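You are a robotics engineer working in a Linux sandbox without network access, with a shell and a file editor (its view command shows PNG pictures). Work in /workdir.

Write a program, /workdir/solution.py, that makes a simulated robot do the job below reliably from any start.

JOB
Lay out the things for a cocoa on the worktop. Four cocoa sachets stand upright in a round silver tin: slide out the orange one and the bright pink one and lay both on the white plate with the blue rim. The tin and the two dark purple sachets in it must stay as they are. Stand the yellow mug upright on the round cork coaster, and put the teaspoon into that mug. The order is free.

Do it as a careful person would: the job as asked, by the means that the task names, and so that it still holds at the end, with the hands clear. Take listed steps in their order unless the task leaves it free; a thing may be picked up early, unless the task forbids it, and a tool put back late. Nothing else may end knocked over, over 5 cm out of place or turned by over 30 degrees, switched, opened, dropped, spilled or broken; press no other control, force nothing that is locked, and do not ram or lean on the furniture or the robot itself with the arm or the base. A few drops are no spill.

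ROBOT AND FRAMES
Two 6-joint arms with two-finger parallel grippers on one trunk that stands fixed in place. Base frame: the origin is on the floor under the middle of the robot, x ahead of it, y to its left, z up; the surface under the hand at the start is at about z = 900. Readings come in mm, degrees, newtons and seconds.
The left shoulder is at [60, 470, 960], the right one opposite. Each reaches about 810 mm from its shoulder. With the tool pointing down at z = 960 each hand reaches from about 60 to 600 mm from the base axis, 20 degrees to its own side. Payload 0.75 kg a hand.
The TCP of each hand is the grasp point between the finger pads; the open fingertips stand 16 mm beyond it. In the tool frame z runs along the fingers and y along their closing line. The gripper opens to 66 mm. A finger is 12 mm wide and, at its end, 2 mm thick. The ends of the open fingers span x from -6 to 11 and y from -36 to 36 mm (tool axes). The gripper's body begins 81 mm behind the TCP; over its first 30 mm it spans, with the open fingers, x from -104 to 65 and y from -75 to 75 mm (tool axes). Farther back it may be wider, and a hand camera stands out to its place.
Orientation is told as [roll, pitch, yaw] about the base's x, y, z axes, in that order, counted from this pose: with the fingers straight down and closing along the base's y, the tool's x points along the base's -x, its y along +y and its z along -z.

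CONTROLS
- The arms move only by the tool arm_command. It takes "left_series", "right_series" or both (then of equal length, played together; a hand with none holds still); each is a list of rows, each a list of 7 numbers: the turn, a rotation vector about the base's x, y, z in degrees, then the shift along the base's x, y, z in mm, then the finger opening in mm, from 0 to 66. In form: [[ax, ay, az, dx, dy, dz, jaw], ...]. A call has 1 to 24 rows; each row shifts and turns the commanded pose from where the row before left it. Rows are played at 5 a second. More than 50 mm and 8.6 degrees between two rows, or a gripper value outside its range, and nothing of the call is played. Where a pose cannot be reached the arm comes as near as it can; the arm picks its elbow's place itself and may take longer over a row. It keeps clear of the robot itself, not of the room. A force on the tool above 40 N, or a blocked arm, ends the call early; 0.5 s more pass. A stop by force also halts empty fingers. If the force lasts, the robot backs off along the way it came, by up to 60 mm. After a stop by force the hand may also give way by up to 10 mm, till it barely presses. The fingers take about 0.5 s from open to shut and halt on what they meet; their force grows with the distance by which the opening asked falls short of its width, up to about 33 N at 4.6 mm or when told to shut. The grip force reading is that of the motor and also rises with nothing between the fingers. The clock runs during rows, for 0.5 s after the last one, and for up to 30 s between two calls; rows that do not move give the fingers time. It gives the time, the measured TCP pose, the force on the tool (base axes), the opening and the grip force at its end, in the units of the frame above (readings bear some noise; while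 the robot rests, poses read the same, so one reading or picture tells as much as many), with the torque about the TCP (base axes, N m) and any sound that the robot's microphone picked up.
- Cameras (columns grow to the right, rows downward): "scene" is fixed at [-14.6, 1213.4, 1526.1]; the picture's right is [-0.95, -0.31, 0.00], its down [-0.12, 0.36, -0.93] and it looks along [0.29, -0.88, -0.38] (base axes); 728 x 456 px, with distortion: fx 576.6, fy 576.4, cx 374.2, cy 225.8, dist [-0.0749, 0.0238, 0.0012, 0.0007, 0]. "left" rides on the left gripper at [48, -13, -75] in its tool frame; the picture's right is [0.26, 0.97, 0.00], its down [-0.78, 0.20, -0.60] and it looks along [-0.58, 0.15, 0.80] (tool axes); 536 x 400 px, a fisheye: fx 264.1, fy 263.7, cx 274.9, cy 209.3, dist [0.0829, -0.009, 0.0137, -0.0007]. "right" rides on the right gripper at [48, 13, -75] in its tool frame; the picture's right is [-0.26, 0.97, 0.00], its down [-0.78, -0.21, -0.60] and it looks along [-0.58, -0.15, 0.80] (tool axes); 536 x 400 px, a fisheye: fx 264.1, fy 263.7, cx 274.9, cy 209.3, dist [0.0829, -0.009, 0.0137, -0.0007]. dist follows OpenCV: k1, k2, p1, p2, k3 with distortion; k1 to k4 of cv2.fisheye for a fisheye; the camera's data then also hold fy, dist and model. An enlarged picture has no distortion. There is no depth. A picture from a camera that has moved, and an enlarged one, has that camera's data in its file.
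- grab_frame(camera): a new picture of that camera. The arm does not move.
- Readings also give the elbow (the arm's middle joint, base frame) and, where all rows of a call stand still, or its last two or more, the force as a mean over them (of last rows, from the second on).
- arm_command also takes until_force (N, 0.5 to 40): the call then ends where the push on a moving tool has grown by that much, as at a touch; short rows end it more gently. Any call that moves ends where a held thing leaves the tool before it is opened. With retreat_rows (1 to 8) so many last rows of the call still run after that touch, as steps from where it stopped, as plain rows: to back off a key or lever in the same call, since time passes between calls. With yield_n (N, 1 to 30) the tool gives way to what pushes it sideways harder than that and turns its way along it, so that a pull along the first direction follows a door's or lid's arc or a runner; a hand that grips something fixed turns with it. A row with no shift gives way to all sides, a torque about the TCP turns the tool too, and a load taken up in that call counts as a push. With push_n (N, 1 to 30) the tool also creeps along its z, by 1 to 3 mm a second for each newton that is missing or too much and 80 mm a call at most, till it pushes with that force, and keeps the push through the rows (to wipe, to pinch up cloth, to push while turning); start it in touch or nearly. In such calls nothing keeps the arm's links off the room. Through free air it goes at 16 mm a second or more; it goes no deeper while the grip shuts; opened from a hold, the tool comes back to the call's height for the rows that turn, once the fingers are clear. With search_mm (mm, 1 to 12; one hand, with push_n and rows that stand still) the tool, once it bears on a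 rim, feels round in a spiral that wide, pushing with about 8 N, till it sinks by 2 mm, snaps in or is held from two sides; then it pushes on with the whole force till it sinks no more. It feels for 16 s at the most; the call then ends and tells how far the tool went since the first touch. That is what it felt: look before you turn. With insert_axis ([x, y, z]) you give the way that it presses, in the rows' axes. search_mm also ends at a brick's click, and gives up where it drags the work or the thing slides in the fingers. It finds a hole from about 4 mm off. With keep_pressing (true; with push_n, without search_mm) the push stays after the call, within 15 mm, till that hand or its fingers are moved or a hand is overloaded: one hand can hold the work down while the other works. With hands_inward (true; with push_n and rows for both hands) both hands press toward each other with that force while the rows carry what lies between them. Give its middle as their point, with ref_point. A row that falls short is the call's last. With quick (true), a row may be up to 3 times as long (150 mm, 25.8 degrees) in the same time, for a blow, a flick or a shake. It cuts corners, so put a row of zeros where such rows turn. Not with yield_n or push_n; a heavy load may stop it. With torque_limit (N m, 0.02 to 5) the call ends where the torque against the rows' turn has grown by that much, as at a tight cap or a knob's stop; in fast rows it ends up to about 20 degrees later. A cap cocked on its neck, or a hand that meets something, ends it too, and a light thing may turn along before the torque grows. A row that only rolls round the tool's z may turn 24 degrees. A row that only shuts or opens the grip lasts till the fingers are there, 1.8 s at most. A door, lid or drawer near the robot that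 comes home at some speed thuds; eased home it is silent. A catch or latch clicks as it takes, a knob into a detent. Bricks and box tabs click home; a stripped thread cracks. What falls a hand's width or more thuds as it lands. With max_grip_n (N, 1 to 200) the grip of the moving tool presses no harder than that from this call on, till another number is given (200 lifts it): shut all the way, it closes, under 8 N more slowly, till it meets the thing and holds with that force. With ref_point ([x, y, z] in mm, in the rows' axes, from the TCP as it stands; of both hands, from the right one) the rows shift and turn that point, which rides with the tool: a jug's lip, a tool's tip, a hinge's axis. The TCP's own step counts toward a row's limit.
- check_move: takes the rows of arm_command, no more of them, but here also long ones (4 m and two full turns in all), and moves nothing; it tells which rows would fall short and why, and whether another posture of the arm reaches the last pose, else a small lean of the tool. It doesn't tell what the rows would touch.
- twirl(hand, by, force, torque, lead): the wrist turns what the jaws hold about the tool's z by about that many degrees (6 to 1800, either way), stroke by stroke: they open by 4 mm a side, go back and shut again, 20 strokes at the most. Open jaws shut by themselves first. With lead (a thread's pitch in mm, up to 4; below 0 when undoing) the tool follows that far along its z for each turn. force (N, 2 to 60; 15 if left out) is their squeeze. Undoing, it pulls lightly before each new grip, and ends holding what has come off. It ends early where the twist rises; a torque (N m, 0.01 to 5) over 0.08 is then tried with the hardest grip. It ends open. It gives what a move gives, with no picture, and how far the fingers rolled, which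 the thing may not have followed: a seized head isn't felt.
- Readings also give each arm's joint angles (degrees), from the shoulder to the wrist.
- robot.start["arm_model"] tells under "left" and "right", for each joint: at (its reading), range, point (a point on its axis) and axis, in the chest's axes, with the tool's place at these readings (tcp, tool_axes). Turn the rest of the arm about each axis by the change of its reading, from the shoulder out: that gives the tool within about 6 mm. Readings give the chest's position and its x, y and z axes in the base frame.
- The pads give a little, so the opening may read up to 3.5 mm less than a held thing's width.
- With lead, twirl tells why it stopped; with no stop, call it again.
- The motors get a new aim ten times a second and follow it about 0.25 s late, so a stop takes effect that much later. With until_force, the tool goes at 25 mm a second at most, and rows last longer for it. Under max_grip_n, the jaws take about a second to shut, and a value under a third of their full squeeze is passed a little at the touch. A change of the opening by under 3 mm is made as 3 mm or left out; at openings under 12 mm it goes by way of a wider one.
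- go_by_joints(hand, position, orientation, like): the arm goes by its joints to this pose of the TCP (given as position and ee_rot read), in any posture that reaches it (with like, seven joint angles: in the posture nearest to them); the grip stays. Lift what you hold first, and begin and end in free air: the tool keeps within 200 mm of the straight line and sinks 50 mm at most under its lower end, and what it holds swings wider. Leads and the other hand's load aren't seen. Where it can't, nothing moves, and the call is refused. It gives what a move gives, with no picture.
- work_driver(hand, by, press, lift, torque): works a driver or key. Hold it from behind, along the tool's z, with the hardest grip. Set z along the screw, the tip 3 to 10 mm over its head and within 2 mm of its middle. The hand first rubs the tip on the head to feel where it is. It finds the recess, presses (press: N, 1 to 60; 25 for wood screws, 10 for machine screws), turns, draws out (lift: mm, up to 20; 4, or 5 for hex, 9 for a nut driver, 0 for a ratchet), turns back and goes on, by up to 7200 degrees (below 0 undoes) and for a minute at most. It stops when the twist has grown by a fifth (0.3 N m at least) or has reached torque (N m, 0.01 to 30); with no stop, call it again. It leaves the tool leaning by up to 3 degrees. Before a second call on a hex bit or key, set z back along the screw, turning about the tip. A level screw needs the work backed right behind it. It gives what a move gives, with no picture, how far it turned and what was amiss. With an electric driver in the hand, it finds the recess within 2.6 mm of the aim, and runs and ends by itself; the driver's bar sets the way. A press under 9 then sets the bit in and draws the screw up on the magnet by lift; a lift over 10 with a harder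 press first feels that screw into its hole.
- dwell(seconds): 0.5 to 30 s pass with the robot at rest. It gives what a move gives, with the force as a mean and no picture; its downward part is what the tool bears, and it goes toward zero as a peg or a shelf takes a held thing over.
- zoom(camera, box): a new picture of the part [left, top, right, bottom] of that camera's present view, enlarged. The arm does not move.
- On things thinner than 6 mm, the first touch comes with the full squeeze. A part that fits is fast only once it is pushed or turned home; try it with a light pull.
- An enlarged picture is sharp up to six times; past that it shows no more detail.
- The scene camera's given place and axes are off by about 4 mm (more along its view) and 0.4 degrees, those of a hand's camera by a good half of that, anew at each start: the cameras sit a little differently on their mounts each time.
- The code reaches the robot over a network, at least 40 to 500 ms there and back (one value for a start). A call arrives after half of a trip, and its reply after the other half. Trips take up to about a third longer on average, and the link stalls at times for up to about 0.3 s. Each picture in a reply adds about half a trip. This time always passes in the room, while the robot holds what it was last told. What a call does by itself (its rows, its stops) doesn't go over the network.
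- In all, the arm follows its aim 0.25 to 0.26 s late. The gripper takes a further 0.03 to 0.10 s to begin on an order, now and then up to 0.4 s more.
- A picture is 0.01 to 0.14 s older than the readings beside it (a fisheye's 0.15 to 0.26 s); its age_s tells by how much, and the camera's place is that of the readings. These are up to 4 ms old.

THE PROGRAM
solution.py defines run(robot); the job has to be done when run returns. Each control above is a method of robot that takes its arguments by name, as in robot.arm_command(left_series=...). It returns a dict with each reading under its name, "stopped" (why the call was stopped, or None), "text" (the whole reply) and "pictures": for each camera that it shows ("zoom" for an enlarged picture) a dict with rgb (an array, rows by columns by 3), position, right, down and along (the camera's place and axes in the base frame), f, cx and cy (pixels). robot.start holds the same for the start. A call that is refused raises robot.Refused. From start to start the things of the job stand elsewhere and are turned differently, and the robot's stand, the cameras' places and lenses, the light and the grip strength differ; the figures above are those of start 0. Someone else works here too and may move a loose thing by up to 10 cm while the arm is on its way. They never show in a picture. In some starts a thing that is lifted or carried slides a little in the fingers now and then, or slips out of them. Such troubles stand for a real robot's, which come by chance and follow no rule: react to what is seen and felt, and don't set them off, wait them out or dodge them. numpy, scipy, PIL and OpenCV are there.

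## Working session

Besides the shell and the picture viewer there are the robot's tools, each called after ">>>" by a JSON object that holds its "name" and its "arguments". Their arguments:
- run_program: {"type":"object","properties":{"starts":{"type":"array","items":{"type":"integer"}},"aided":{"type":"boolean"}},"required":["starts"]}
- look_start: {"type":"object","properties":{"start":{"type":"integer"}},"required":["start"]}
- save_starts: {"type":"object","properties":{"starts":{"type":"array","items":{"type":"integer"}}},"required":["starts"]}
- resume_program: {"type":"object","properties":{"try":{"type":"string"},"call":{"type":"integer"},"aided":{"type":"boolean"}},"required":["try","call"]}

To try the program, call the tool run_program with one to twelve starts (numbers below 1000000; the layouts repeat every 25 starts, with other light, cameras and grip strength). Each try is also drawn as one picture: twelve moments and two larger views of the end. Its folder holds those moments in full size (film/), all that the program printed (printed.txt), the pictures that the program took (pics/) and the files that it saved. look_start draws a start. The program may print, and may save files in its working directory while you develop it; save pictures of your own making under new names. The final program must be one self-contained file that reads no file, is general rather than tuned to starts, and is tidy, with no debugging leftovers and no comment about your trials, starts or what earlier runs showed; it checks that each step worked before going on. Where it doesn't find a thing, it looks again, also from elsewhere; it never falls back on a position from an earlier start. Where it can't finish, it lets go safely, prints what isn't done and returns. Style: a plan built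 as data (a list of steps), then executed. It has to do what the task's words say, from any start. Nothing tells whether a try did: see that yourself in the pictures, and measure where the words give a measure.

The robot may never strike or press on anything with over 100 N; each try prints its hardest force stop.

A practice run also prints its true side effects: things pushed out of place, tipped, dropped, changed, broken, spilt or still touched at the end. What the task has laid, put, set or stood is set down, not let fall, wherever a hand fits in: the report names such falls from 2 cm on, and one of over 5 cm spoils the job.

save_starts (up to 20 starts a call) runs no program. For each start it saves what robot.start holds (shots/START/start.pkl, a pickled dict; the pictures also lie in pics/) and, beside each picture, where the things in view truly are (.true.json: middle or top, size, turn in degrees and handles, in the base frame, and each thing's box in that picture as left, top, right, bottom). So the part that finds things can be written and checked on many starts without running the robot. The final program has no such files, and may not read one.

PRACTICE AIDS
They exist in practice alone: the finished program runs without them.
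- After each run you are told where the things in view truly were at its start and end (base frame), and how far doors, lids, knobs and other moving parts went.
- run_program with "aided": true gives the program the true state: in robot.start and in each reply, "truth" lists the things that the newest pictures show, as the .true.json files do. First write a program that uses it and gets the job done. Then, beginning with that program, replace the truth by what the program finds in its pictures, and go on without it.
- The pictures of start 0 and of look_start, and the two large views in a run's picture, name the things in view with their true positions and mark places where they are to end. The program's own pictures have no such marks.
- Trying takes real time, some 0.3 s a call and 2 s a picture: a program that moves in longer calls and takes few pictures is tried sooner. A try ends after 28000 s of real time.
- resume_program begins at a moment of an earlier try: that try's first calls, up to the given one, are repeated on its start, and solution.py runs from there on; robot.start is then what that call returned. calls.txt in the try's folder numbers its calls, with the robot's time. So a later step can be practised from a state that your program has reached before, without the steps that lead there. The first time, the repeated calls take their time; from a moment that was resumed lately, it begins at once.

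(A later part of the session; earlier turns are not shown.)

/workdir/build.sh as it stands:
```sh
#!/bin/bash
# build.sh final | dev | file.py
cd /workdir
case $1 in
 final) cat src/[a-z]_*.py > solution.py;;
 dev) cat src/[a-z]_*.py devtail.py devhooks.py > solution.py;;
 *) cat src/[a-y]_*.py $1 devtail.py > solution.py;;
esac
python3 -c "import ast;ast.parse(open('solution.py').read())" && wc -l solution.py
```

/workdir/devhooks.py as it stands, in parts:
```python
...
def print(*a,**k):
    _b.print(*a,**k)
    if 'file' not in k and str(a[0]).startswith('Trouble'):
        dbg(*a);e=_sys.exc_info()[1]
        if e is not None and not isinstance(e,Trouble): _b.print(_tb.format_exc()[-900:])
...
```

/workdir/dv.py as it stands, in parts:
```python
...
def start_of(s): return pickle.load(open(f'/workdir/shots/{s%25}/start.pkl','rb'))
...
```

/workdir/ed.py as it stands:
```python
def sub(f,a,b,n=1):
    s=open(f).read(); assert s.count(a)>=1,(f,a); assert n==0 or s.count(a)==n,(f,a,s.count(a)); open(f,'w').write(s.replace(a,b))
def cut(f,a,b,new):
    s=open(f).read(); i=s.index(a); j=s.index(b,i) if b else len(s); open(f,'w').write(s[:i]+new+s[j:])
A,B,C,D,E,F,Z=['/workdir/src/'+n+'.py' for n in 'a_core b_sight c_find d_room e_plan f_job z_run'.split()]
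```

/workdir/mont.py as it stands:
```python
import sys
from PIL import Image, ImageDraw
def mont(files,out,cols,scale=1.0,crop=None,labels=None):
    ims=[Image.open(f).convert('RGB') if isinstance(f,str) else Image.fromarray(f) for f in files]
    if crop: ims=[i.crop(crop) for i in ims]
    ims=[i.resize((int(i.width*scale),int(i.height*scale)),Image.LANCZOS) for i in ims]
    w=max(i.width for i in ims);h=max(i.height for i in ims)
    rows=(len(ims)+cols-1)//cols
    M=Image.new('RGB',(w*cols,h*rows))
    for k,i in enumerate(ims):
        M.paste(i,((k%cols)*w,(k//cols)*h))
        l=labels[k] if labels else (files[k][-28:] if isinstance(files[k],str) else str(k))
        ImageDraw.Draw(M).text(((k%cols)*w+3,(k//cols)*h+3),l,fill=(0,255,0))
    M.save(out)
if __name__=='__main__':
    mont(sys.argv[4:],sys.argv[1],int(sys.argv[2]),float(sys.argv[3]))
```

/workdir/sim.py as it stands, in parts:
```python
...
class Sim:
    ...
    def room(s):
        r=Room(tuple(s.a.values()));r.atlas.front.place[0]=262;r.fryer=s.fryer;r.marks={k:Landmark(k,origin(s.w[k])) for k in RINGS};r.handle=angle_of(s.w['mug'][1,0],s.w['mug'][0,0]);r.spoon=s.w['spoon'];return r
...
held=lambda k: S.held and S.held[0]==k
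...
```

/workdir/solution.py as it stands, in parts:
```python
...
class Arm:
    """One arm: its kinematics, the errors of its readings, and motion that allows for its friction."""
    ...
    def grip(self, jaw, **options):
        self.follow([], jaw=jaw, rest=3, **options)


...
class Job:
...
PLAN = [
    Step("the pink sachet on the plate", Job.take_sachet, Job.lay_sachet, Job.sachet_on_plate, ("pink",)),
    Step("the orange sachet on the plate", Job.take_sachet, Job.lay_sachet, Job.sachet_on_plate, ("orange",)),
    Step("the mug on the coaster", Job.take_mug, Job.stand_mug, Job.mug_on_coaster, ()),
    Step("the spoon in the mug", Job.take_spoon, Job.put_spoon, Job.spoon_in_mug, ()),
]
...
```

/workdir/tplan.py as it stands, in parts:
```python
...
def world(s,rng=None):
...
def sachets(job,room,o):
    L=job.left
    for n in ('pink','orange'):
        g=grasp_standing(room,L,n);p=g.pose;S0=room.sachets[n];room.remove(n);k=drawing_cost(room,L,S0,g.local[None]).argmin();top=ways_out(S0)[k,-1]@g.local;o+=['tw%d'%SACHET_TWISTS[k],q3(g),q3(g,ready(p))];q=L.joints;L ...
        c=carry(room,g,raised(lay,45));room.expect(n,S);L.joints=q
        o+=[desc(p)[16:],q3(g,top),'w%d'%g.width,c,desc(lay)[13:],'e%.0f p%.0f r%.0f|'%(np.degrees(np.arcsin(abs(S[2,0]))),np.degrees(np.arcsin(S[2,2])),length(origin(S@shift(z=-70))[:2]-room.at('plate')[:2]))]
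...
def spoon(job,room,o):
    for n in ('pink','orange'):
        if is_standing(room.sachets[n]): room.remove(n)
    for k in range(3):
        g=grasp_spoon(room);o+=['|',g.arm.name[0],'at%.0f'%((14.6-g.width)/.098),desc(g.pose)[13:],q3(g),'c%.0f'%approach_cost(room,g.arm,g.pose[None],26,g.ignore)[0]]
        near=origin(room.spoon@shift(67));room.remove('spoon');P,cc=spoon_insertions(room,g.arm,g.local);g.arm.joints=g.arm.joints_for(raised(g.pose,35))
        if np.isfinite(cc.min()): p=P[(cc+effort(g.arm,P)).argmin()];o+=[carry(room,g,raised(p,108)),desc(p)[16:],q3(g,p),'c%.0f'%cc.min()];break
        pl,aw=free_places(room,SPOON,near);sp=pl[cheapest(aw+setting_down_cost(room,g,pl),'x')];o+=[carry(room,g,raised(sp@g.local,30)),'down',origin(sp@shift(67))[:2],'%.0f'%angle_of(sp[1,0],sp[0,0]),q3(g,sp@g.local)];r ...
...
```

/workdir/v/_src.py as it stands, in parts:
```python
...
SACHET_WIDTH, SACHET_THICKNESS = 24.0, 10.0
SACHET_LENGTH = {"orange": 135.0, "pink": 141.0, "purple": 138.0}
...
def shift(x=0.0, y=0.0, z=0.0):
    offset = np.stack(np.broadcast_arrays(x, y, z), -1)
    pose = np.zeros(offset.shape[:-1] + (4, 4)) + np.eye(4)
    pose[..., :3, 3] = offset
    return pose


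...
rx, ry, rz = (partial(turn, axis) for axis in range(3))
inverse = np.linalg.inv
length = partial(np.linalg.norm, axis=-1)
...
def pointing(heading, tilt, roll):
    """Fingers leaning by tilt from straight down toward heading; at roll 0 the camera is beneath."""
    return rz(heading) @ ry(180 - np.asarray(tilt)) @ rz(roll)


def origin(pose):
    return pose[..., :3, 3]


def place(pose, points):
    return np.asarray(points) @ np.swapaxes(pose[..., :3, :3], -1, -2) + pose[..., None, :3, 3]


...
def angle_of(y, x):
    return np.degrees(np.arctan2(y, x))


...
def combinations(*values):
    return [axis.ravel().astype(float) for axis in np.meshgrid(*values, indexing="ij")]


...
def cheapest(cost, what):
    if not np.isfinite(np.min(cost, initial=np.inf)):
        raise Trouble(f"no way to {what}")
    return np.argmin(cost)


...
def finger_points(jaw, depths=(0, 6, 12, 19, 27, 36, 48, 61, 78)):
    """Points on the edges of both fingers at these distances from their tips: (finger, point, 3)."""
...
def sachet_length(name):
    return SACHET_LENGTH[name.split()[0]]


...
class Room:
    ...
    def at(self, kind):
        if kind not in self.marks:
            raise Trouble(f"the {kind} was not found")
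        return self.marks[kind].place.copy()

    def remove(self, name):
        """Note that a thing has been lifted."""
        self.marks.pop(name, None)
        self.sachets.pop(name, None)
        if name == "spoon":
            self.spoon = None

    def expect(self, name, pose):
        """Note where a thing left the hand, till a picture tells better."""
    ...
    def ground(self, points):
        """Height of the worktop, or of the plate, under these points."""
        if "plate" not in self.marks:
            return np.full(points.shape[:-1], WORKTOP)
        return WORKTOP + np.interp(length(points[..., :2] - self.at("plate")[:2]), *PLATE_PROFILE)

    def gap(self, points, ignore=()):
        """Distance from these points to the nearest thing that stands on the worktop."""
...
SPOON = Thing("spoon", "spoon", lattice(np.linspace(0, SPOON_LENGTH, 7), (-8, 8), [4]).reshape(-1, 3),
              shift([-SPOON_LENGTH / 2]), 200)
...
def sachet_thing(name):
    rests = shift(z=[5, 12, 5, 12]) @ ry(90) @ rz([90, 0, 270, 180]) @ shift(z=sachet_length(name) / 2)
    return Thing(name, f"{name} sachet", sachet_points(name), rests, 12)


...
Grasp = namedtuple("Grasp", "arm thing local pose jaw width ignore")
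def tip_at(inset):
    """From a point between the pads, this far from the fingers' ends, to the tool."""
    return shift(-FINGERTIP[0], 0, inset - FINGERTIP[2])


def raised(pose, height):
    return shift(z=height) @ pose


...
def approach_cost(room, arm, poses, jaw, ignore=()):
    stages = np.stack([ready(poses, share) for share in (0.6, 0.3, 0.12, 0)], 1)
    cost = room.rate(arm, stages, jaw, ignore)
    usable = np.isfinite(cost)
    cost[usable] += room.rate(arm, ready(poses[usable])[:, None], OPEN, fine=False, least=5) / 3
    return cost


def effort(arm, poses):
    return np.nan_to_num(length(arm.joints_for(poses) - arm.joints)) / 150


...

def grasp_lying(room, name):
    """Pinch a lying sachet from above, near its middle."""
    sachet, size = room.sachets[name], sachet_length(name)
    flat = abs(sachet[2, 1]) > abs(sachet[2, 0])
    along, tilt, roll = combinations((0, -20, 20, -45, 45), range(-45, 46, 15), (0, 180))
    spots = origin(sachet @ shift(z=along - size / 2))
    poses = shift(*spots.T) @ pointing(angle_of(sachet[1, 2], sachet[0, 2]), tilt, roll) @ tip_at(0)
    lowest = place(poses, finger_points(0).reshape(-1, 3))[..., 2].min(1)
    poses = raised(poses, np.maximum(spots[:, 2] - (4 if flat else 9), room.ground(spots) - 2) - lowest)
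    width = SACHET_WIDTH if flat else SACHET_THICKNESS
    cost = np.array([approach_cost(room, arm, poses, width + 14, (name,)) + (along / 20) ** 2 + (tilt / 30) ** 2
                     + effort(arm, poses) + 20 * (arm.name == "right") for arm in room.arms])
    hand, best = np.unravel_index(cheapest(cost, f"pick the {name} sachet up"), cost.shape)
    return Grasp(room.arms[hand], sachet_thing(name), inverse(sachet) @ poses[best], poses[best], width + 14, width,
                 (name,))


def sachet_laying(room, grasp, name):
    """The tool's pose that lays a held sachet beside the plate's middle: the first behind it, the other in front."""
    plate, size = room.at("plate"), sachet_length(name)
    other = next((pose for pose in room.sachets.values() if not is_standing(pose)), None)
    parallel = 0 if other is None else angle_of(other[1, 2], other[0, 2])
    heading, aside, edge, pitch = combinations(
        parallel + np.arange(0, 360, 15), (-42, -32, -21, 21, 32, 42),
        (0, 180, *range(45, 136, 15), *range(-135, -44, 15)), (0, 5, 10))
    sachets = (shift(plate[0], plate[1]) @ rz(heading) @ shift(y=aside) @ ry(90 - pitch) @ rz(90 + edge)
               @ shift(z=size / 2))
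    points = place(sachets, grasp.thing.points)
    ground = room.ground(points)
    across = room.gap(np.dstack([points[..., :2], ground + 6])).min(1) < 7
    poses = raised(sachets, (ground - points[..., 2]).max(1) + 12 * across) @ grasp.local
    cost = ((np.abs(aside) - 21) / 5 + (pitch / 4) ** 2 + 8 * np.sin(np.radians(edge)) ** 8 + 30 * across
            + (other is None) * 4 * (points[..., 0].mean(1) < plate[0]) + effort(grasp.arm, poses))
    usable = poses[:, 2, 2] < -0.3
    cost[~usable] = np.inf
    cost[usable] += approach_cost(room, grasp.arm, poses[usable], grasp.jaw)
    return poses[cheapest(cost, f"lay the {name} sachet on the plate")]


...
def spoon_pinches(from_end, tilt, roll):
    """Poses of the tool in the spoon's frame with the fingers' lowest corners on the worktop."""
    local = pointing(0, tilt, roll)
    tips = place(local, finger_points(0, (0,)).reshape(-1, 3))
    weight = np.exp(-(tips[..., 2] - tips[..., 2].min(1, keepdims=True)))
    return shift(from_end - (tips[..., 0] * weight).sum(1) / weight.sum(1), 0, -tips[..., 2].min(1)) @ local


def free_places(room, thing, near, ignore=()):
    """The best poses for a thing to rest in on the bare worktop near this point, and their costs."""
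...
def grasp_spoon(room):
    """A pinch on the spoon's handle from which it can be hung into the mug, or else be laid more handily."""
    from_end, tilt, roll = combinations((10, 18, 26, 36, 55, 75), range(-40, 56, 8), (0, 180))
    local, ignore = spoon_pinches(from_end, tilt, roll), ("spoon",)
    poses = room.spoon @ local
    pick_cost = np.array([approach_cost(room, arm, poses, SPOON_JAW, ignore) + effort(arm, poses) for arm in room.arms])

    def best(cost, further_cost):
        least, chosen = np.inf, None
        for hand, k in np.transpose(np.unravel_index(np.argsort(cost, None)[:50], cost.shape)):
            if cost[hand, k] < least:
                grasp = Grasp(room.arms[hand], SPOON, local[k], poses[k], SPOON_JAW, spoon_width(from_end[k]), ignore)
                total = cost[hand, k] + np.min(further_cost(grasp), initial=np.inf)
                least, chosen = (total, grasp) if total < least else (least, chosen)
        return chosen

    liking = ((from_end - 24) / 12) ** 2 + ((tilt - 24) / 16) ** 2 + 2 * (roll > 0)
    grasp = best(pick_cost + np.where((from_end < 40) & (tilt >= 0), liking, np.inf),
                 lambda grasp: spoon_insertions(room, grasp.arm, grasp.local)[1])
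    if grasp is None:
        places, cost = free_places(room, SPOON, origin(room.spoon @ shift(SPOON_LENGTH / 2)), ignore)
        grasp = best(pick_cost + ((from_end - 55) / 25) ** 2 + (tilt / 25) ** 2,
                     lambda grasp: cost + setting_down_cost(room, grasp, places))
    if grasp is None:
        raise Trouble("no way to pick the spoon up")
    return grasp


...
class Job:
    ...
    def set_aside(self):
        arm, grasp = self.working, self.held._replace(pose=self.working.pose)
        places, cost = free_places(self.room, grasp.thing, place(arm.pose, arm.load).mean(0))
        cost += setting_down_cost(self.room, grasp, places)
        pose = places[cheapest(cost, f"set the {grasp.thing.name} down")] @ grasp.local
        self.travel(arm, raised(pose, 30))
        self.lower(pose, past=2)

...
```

```bash
cd /workdir && nproc && cat > t32.py <<'EOF'
"where can a lying spoon / sachet not be picked up?"
from tplan import *
from multiprocessing import Pool
def one(i):
    rng=np.random.default_rng(i);s=int(rng.integers(25));job,room=world(s);kind=sys.argv[1]
    for k in range(1000):
        if kind=='spoon':
            th=SPOON;mid=origin(room.spoon@shift(67)) if k==0 else mid;room.remove('spoon');room.remove('pink');room.remove('orange')
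            if k==0: room.expect('mug',shift(*room.at('coaster')[:2],992)@rz(rng.uniform(0,360)))
            a=rng.uniform(0,6.3);d=rng.uniform(20,100)*np.array([np.cos(a),np.sin(a)])
        else:
            th=sachet_thing('pink');room.remove('pink');mid=room.at('tin')+[0,20,0];a=rng.uniform(0,6.3);d=rng.uniform(50,160)*np.array([np.cos(a),np.sin(a)])
        p=shift(*mid[:2]+d,900)@rz(rng.uniform(0,360))@th.rests[0];P=place(p,th.points)
        if room.gap(P).min()>5 and P[:,0].mean()>285 and length((P-room.at('plate'))[:,:2]).min()>100 and length((P-room.at('coaster'))[:,:2]).min()>55: break
    room.expect(th.key,p);gp=room.gap(P,(th.key,)).min()
    try:
        g=grasp_spoon(room) if kind=='spoon' else grasp_lying(room,'pink');return 1,g.arm.name,P.mean(0)-room.at('tin'),gp
    except Trouble: return 0,s,P.mean(0)-room.at('tin'),gp,angle_of(*(P[-1]-P[0])[1::-1])
if __name__=='__main__':
    R=Pool(4).map(one,range(int(sys.argv[2])));print(sum(r[0] for r in R),len(R),'right',sum(r[1]=='right' for r in R))
    for r in R:
        if not r[0]: print(r[1],r[2][:2].round(),'gap %.0f h%.0f'%r[3:],end=' | ')
EOF
export OMP_NUM_THREADS=1; time python3 t32.py spoon 100; echo; time python3 t32.py sachet 100
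```

```text
2
92 100 right 12
22 [-98. -22.] gap 15 h-123 | 6 [ 35. 111.] gap 8 h-174 | 14 [54. 69.] gap 14 h129 | 16 [-37.  52.] gap 12 h64 | 23 [ 37. 105.] gap 10 h158 | 9 [ 28. 118.] gap 16 h-157 | 23 [-5. 65.] gap 16 h-157 | 20 [-54.  29.] gap 14 h68 | 
69 100 right 6
18 [  40. -133.] gap 13 h-57 | 16 [ 25. 102.] gap 6 h101 | 11 [71. 48.] gap 16 h89 | 23 [ 70. -78.] gap 22 h77 | 10 [63.  6.] gap 10 h-108 | 19 [57. 70.] gap 12 h87 | 22 [ 87. -89.] gap 6 h-96 | 22 [50. 45.] gap 11 h101 | 9 [68. -9.] gap 14 h-89 | 12 [50. 34.] gap 9 h112 | 1 [65. 28.] gap 16 h95 | 7 [  70. -117.] gap 10 h-114 | 24 [49. 39.] gap 8 h-79 | 1 [-35.  77.] gap 6 h62 | 19 [71. 69.] gap 6 h-110 | 4 [52. 50.] gap 10 h-87 | 11 [77. -0.] gap 20 h80 | 11 [21. 86.] gap 21 h-57 | 4 [67.  4.] gap 16 h84 | 23 [63. 44.] gap 15 h85 | 23 [63.  5.] gap 6 h61 | 18 [  75. -114.] gap 11 h71 | 16 [ 19. 110.] gap 24 h-40 | 15 [-44.  53.] gap 7 h-118 | 12 [45. 82.] gap 5 h128 | 16 [  75. -104.] gap 8 h-88 | 18 [  78. -108.] gap 5 h-87 | 11 [88. 34.] gap 9 h-101 | 23 [68. 40.] gap 7 h99 | 1 [-67.  14.] gap 7 h-128 | 8 [76. 66.] gap 10 h-89 | 
real	0m32.334s
user	0m57.544s
sys	0m4.683s

real	0m1.895s
user	0m3.011s
sys	0m0.243s
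```

```bash
cd /workdir && python3 - <<'EOF'
from ed import *
sub(E,'''    along, tilt, roll = combinations((0, -20, 20, -45, 45), range(-45, 46, 15), (0, 180))''','''    along, tilt, roll = combinations((0, -20, 20, -40, 40, -58, 58), range(-60, 61, 10), (0, 180))''')
sub(E,'combinations((10, 18, 26, 36, 55, 75), range(-40, 56, 8), (0, 180))','combinations((5, 10, 18, 26, 36, 55, 70, 85), range(-64, 65, 8), (0, 180))')
EOF
export OMP_NUM_THREADS=1; time python3 t32.py spoon 100; echo; time python3 t32.py sachet 100
```

```text
92 100 right 11
22 [-98. -22.] gap 15 h-123 | 14 [54. 69.] gap 14 h129 | 16 [-37.  52.] gap 12 h64 | 12 [ 32. 124.] gap 12 h-142 | 23 [ 37. 105.] gap 10 h158 | 9 [ 28. 118.] gap 16 h-157 | 23 [-5. 65.] gap 16 h-157 | 20 [-54.  29.] gap 14 h68 | 
70 100 right 7
18 [  40. -133.] gap 13 h-57 | 16 [ 25. 102.] gap 6 h101 | 11 [71. 48.] gap 16 h89 | 23 [ 70. -78.] gap 22 h77 | 10 [63.  6.] gap 10 h-108 | 19 [57. 70.] gap 12 h87 | 22 [ 87. -89.] gap 6 h-96 | 22 [50. 45.] gap 11 h101 | 13 [ 24. 114.] gap 12 h-152 | 9 [68. -9.] gap 14 h-89 | 12 [50. 34.] gap 9 h112 | 1 [65. 28.] gap 16 h95 | 7 [  70. -117.] gap 10 h-114 | 24 [49. 39.] gap 8 h-79 | 1 [-35.  77.] gap 6 h62 | 19 [71. 69.] gap 6 h-110 | 4 [52. 50.] gap 10 h-87 | 11 [77. -0.] gap 20 h80 | 11 [21. 86.] gap 21 h-57 | 4 [67.  4.] gap 16 h84 | 23 [63. 44.] gap 15 h85 | 18 [  75. -114.] gap 11 h71 | 15 [-44.  53.] gap 7 h-118 | 12 [45. 82.] gap 5 h128 | 16 [  75. -104.] gap 8 h-88 | 18 [  78. -108.] gap 5 h-87 | 11 [88. 34.] gap 9 h-101 | 23 [68. 40.] gap 7 h99 | 1 [-67.  14.] gap 7 h-128 | 8 [76. 66.] gap 10 h-89 | 
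real	0m39.921s
user	1m10.386s
sys	0m6.163s

real	0m3.380s
user	0m5.670s
sys	0m0.558s
```

```bash
cd /workdir && python3 - <<'EOF'
from ed import *
sub(E,'combinations((0, -20, 20, -40, 40, -58, 58), range(-60, 61, 10), (0, 180))','combinations((0, -20, 20, -45, 45), range(-45, 46, 15), (0, 180))')
sub(E,'combinations((5, 10, 18, 26, 36, 55, 70, 85), range(-64, 65, 8), (0, 180))','combinations((10, 18, 26, 36, 55, 75), range(-40, 56, 8), (0, 180))')
EOF
cat > t33.py <<'EOF'
from t32 import *
import t32
def two(i):
    rng=np.random.default_rng(i);s=int(rng.integers(25));job,room=world(s);kind=sys.argv[1]
    for k in range(1000):
        if kind=='spoon':
            th=SPOON;mid=origin(room.spoon@shift(67)) if k==0 else mid;room.remove('spoon');room.remove('pink');room.remove('orange')
            if k==0: room.expect('mug',shift(*room.at('coaster')[:2],992)@rz(rng.uniform(0,360)))
            a=rng.uniform(0,6.3);d=rng.uniform(20,100)*np.array([np.cos(a),np.sin(a)])
        else:
            th=sachet_thing('pink');room.remove('pink');mid=room.at('tin')+[0,20,0];a=rng.uniform(0,6.3);d=rng.uniform(50,160)*np.array([np.cos(a),np.sin(a)])
        p=shift(*mid[:2]+d,900)@rz(rng.uniform(0,360))@th.rests[0];P=place(p,th.points)
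        if room.gap(P).min()>5 and P[:,0].mean()>285 and length((P-room.at('plate'))[:,:2]).min()>100 and length((P-room.at('coaster'))[:,:2]).min()>55: break
    room.expect(th.key,p)
    try: g=grasp_spoon(room) if kind=='spoon' else grasp_lying(room,'pink');return
    except Trouble: pass
    spine=place(p,[[x,0,2] for x in (10,35,60,85,114)] if kind=='spoon' else [[0,0,-z] for z in (10,40,70,100,130)]);h=angle_of(*(spine[-1]-spine[0])[1::-1]);out=[]
    for sk in (15,30,45):
        k,skew,tilt,roll=combinations(range(4 if kind=='spoon' else 5),(-sk,sk),range(-48,49,12),(0,180));poses=shift(*spine[k.astype(int)].T)@pointing(h+skew,tilt,roll)@tip_at(0)
        out.append(min(approach_cost(room,a,poses,30 if kind=='spoon' else 44,(th.key,)).min() for a in room.arms))
    k,hd,tilt,roll=combinations(range(5),range(0,360,30),(0,20,40),range(0,360,45));poses=shift(*spine[k.astype(int)].T)@pointing(hd,tilt,roll)@tip_at(0)
    out.append(min(approach_cost(room,a,poses,0,(th.key,)).min() for a in room.arms))
    return s,(P.mean(0)-room.at('tin'))[:2].round(),np.round(out)
if __name__=='__main__':
    for r in Pool(2).map(two,range(int(sys.argv[2]))):
        if r: print(*r,end=' | ')
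EOF
export OMP_NUM_THREADS=1; python3 t33.py spoon 100; echo;echo; python3 t33.py sachet 100
```

```text
22 [-98. -22.] [4. 2. 0. 0.] | 6 [ 35. 111.] [ 2. inf inf  0.] | 14 [54. 69.] [inf inf inf inf] | 16 [-37.  52.] [inf  1.  0.  0.] | 23 [ 37. 105.] [ 2.  3. inf  0.] | 9 [ 28. 118.] [ 3.  0. inf  0.] | 23 [-5. 65.] [3. 3. 4. 0.] | 20 [-54.  29.] [1. 0. 0. 0.] | 

18 [  40. -133.] [2. 1. 0. 0.] | 16 [ 25. 102.] [inf inf inf  0.] | 11 [71. 48.] [inf inf inf inf] | 23 [ 70. -78.] [inf  6.  3.  0.] | 10 [63.  6.] [ 3. inf inf  1.] | 19 [57. 70.] [inf inf inf inf] | 22 [ 87. -89.] [inf inf inf  2.] | 22 [50. 45.] [inf inf inf  3.] | 9 [68. -9.] [inf inf inf inf] | 12 [50. 34.] [inf  6.  4.  3.] | 1 [65. 28.] [inf inf inf inf] | 7 [  70. -117.] [inf inf  1.  0.] | 24 [49. 39.] [inf inf inf  3.] | 1 [-35.  77.] [3. 3. 2. 0.] | 19 [71. 69.] [inf inf inf inf] | 4 [52. 50.] [inf inf inf inf] | 11 [77. -0.] [inf inf inf inf] | 11 [21. 86.] [3. 0. 1. 0.] | 4 [67.  4.] [inf inf  5. inf] | 23 [63. 44.] [inf inf inf inf] | 23 [63.  5.] [inf inf inf  3.] | 18 [  75. -114.] [inf  3.  3.  0.] | 16 [ 19. 110.] [0. 0. 1. 0.] | 15 [-44.  53.] [2. 3. 2. 0.] | 12 [45. 82.] [ 4.  3. inf  1.] | 16 [  75. -104.] [inf inf  5.  0.] | 18 [  78. -108.] [inf inf  4.  0.] | 11 [88. 34.] [inf inf inf inf] | 23 [68. 40.] [inf inf inf inf] | 1 [-67.  14.] [inf inf  2.  0.] | 8 [76. 66.] [inf inf inf inf] | 
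```

```bash
cd /workdir && python3 - <<'EOF'
from ed import *
cut(E,'def grasp_lying(','def sachet_laying(','''def askew(spots, degrees):
    """A turn about the upright through a pinched spot: closing fingers swing a light thing round by that."""
    return shift(*spots.T) @ rz(degrees) @ shift(*-spots.T)


def grasp_lying(room, name):
    """Pinch a lying sachet from above, near its middle."""
    sachet, size = room.sachets[name], sachet_length(name)
    flat = abs(sachet[2, 1]) > abs(sachet[2, 0])
    along, tilt, roll, skew = combinations((0, -20, 20, -45, 45), range(-45, 46, 15), (0, 180), range(-30, 31, 15))
    spots = origin(sachet @ shift(z=along - size / 2))
    square = shift(*spots.T) @ pointing(angle_of(sachet[1, 2], sachet[0, 2]), tilt, roll) @ tip_at(0)
    lowest = place(square, finger_points(0).reshape(-1, 3))[..., 2].min(1)
    square = raised(square, np.maximum(spots[:, 2] - (4 if flat else 9), room.ground(spots) - 2) - lowest)
    poses, width = askew(spots, skew) @ square, SACHET_WIDTH if flat else SACHET_THICKNESS
    cost = np.array([approach_cost(room, arm, poses, width + 18, (name,)) + (along / 20) ** 2 + (tilt / 30) ** 2
                     + np.abs(skew) / 3 + effort(arm, poses) + 25 * (arm.name == "right") for arm in room.arms])
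    hand, best = np.unravel_index(cheapest(cost, f"pick the {name} sachet up"), cost.shape)
    return Grasp(room.arms[hand], sachet_thing(name), inverse(sachet) @ square[best], poses[best], width + 18, width,
                 (name,))


''')
sub(E,'''    from_end, tilt, roll = combinations((10, 18, 26, 36, 55, 75), range(-40, 56, 8), (0, 180))
    local, ignore = spoon_pinches(from_end, tilt, roll), ("spoon",)
    poses = room.spoon @ local
''','''    from_end, tilt, roll, skew = combinations((10, 18, 26, 36, 55, 75), range(-40, 56, 8), (0, 180), range(-28, 29, 14))
    local, ignore = spoon_pinches(from_end, tilt, roll), ("spoon",)
    poses = room.spoon @ askew(np.outer(from_end, [1, 0, 0]), skew) @ local
''')
sub(E,'np.where((from_end < 40) & (tilt >= 0), liking, np.inf)','np.where((from_end < 40) & (tilt >= 0) & (skew == 0), liking, np.inf)')
sub(E,'(tilt / 25) ** 2,\n','(tilt / 25) ** 2 + np.abs(skew),\n')
sub(F,'''        arm, grasp = self.working, self.held._replace(pose=self.working.pose)
        places, cost = free_places(self.room, grasp.thing, place(arm.pose, arm.load).mean(0))
''','''        """Set the held thing down close by. The right hand passes a sachet on toward the left one."""
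        arm, grasp = self.working, self.held._replace(pose=self.working.pose)
        onward = 130 if arm is self.right and grasp.thing.key in SACHET_LENGTH else 0
        places, cost = free_places(self.room, grasp.thing, place(arm.pose, arm.load).mean(0) + [0, onward, 0])
''')
EOF
export OMP_NUM_THREADS=1; time python3 t32.py spoon 100; echo; python3 t32.py sachet 100 | head -1;  (python3 sim.py s 0 1 2 3 4 5 6 7 8 9 10 11 12 > /tmp/s1.txt 2>&1 & python3 sim.py s 13 14 15 16 17 18 19 20 21 22 23 24 > /tmp/s2.txt 2>&1; wait); cat /tmp/s1.txt /tmp/s2.txt | sed 's/ is not in the hand\./ nih/g' | cut -c1-420
```

```text
97 100 right 14
14 [54. 69.] gap 14 h129 | 23 [ 37. 105.] gap 10 h158 | 23 [-5. 65.] gap 16 h-157 | 
80 100 right 3
0 slip pink [ 411.   21. 1045.] !the pink sachet nih slip orange [ 399.   -9. 1039.] !the orange sachet nih slip mug [ 386. -187.  987.] !the mug nih slip spoon [248. 128. 900.] !the spoon nih All done. | t262 calls 129 pics 42 cpu 21
1 slip pink [ 411.   71. 1045.] !the pink sachet nih slip orange [422. 243. 905.] !the orange sachet nih slip spoon [287. 131. 900.] !the spoon nih All done. | t240 calls 120 pics 39 cpu 23
2 slip pink [ 411.   71. 1045.] !the pink sachet nih slip orange [482. 441. 905.] !the orange sachet nih slip spoon [274. 244. 900.] !the spoon nih All done. | t252 calls 124 pics 42 cpu 24
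3 slip pink [314. 145. 905.] !the pink sachet nih slip orange [ 399.   41. 1039.] !the orange sachet nih slip spoon [227. -26. 900.] !the spoon nih All done. | t237 calls 120 pics 44 cpu 25
4 slip orange [ 399.   41. 1039.] !the orange sachet nih slip spoon [ 454.  -50. 1028.] !the spoon nih All done. | t200 calls 93 pics 32 cpu 18
5 slip pink [ 411.   71. 1045.] !the pink sachet nih slip orange [ 399.   41. 1039.] !the orange sachet nih slip mug [ 368. -275.  987.] !the mug nih slip spoon [389. -43. 900.] !the spoon nih All done. | t302 calls 145 pics 48 cpu 29
6 slip pink [ 411.   71. 1045.] !the pink sachet nih slip orange [ 399.   41. 1039.] !the orange sachet nih slip mug [ 427. -229.  987.] !the mug nih slip spoon [310.  74. 900.] !the spoon nih All done. | t285 calls 141 pics 45 cpu 29
7 slip pink [ 411.   71. 1045.] !the pink sachet nih slip orange [345.  13. 905.] !the orange sachet nih slip spoon [339. 198. 900.] !the spoon nih All done. | t266 calls 124 pics 42 cpu 23
8 slip pink [298. 180. 905.] !the pink sachet nih slip orange [ 399.   41. 1039.] !the orange sachet nih slip mug [ 427. -245.  987.] !the mug nih slip spoon [307. 157. 900.] !the spoon nih All done. | t245 calls 128 pics 44 cpu 22
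9 slip pink [ 411.   71. 1045.] !the pink sachet nih slip orange [ 399.   41. 1039.] !the orange sachet nih slip spoon [373. 162. 900.] !the spoon nih All done. | t274 calls 135 pics 44 cpu 27
10 slip mug [ 325. -157.  987.] !the mug nih slip spoon [252.  44. 900.] !the spoon nih All done. | t239 calls 112 pics 39 cpu 23
11 slip pink [ 411.   21. 1045.] !the pink sachet nih slip orange [363. 401. 905.] !the orange sachet nih slip mug [ 322. -239.  987.] !the mug nih slip spoon [313. -31. 900.] !the spoon nih All done. | t281 calls 144 pics 46 cpu 28
12 slip pink [ 411.   71. 1045.] !the pink sachet nih slip orange [422. 276. 905.] !the orange sachet nih slip mug [ 313. -219.  987.] !the mug nih slip spoon [237. 182. 900.] !the spoon nih All done. | t286 calls 149 pics 49 cpu 30
13 slip pink [ 411.   21. 1045.] !the pink sachet nih slip orange [430.  87. 905.] !the orange sachet nih slip mug [ 460. -262.  987.] !the mug nih slip spoon [337.  47. 900.] !the spoon nih All done. | t280 calls 140 pics 48 cpu 25
14 slip pink [279. 262. 905.] !the pink sachet nih slip orange [ 399.   91. 1039.] !the orange sachet nih slip mug [ 343. -132.  987.] !the mug nih slip spoon [353.  65. 900.] !the spoon nih All done. | t293 calls 150 pics 49 cpu 32
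15 slip pink [ 411.   71. 1045.] !the pink sachet nih slip orange [ 399.   41. 1039.] !the orange sachet nih slip spoon [370.  12. 900.] !the spoon nih All done. | t290 calls 133 pics 41 cpu 27
16 slip pink [ 411.   71. 1045.] !the pink sachet nih slip orange [ 399.   41. 1039.] !the orange sachet nih slip spoon [360. 164. 900.] !the spoon nih All done. | t231 calls 117 pics 38 cpu 24
17 slip pink [ 411.   71. 1045.] !the pink sachet nih slip orange [ 399.   41. 1039.] !the orange sachet nih slip mug [ 375. -229.  987.] !the mug nih slip spoon [ 430.  -57. 1028.] !the spoon nih All done. | t231 calls 113 pics 38 cpu 20
18 slip pink [450. 129. 905.] !the pink sachet nih slip orange [436. 151. 905.] !the orange sachet nih slip mug [ 345. -141.  987.] !the mug nih slip spoon [248. -72. 900.] !the spoon nih All done. | t258 calls 133 pics 47 cpu 24
19 slip pink [461. 147. 905.] !the pink sachet nih slip orange [435. 192. 905.] !the orange sachet nih slip mug [363. -68. 992.] !the mug nih slip spoon [271. 157. 900.] !the spoon nih All done. | t247 calls 121 pics 42 cpu 24
20 slip pink [451. 139. 905.] !the pink sachet nih slip orange [ 399.   41. 1039.] !the orange sachet nih slip mug [ 443. -198.  987.] !the mug nih slip spoon [238.  80. 900.] !the spoon nih All done. | t260 calls 130 pics 43 cpu 20
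21 slip pink [353. 125. 905.] !the pink sachet nih slip orange [372. -27. 905.] !the orange sachet nih slip mug [ 435. -186.  987.] !the mug nih slip spoon [360.  -2. 900.] !the spoon nih All done. | t287 calls 146 pics 49 cpu 31
22 slip pink [ 411.   71. 1045.] !the pink sachet nih slip orange [ 399.   41. 1039.] !the orange sachet nih slip spoon [337. 162. 900.] !the spoon nih All done. | t247 calls 120 pics 41 cpu 21
23 slip pink [400. 220. 905.] !the pink sachet nih slip orange [ 399.   91. 1039.] !the orange sachet nih slip mug [ 383. -150.  987.] !the mug nih slip spoon [395. 237. 900.] !the spoon nih All done. | t265 calls 133 pics 46 cpu 26
24 slip pink [492.  56. 905.] !the pink sachet nih !no way to pick the pink sachet up. !no way to pick the pink sachet up. !no way to pick the pink sachet up. !no way to pick the pink sachet up. slip orange [ 399.   41. 1039.] !the orange sachet nih slip mug [ 410. -224.  987.] !the mug nih slip spoon [311.  44. 900.] !the spoon nih !no way to pick the pink sachet up. !no way to pick the pink sachet up. !no way to pi
real	0m43.671s
user	1m18.679s
sys	0m6.773s
```

```bash
cd /workdir && cat > devdrop.py <<'EOF'

# ---- practice only: open the fingers on the way, to exercise the recovery
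_DR={}
_hold=Job.hold
def _hold2(s,g):
    _hold(s,g);rng=_DR.setdefault('rng',np.random.default_rng(int(abs(ROB.start['left_position'][1])*1000+ROB.start['left_position'][0]*10)));k=g.thing.key
    if k not in _DR:
        first=_DR.setdefault('first',int(rng.integers(2)))
        _DR[k]=dict(pink=[(1,1.),(3,rng.uniform(.3,.8))][first],orange=[(3,rng.uniform(.2,.7)),(2,rng.uniform(.3,.6))][first],mug=(1,1.),spoon=(2,rng.uniform(.2,.8)))[k];_DR['now']=list(_DR[k]);_b.print('  DROP PLAN',k,_DR[k])
Job.hold=_hold2
_follow=Arm.follow
def _follow2(s,path,*a,**k):
    now=_DR.get('now')
    if now and len(path) and len(s.load):
        now[0]-=1
        if now[0]==0:
            _DR['now']=None;_follow(s,path[:max(1,int(len(path)*now[1]))],*a,**k);_b.print('  DROP at',origin(s.pose),'#%d'%len(ROB.log));s.grip(s.opening+10);s.slipped=True;s.aim_known=False;return True
    return _follow(s,path,*a,**k)
Arm.follow=_follow2
EOF
./build.sh dev && cat devdrop.py >> solution.py && python3 - <<'EOF'
import sys;sys.path.insert(0,'/workdir')
from dv import *
for s in range(25):
    st=start_of(s);print(s,np.random.default_rng(int(abs(st['left_position'][1])*1000+st['left_position'][0]*10)).integers(2),end=' | ')
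EOF
```

```text
1791 solution.py
0 0 | 1 1 | 2 0 | 3 0 | 4 1 | 5 1 | 6 1 | 7 0 | 8 1 | 9 0 | 10 0 | 11 1 | 12 1 | 13 0 | 14 1 | 15 0 | 16 1 | 17 1 | 18 1 | 19 1 | 20 0 | 21 0 | 22 1 | 23 1 | 24 1 | 
```

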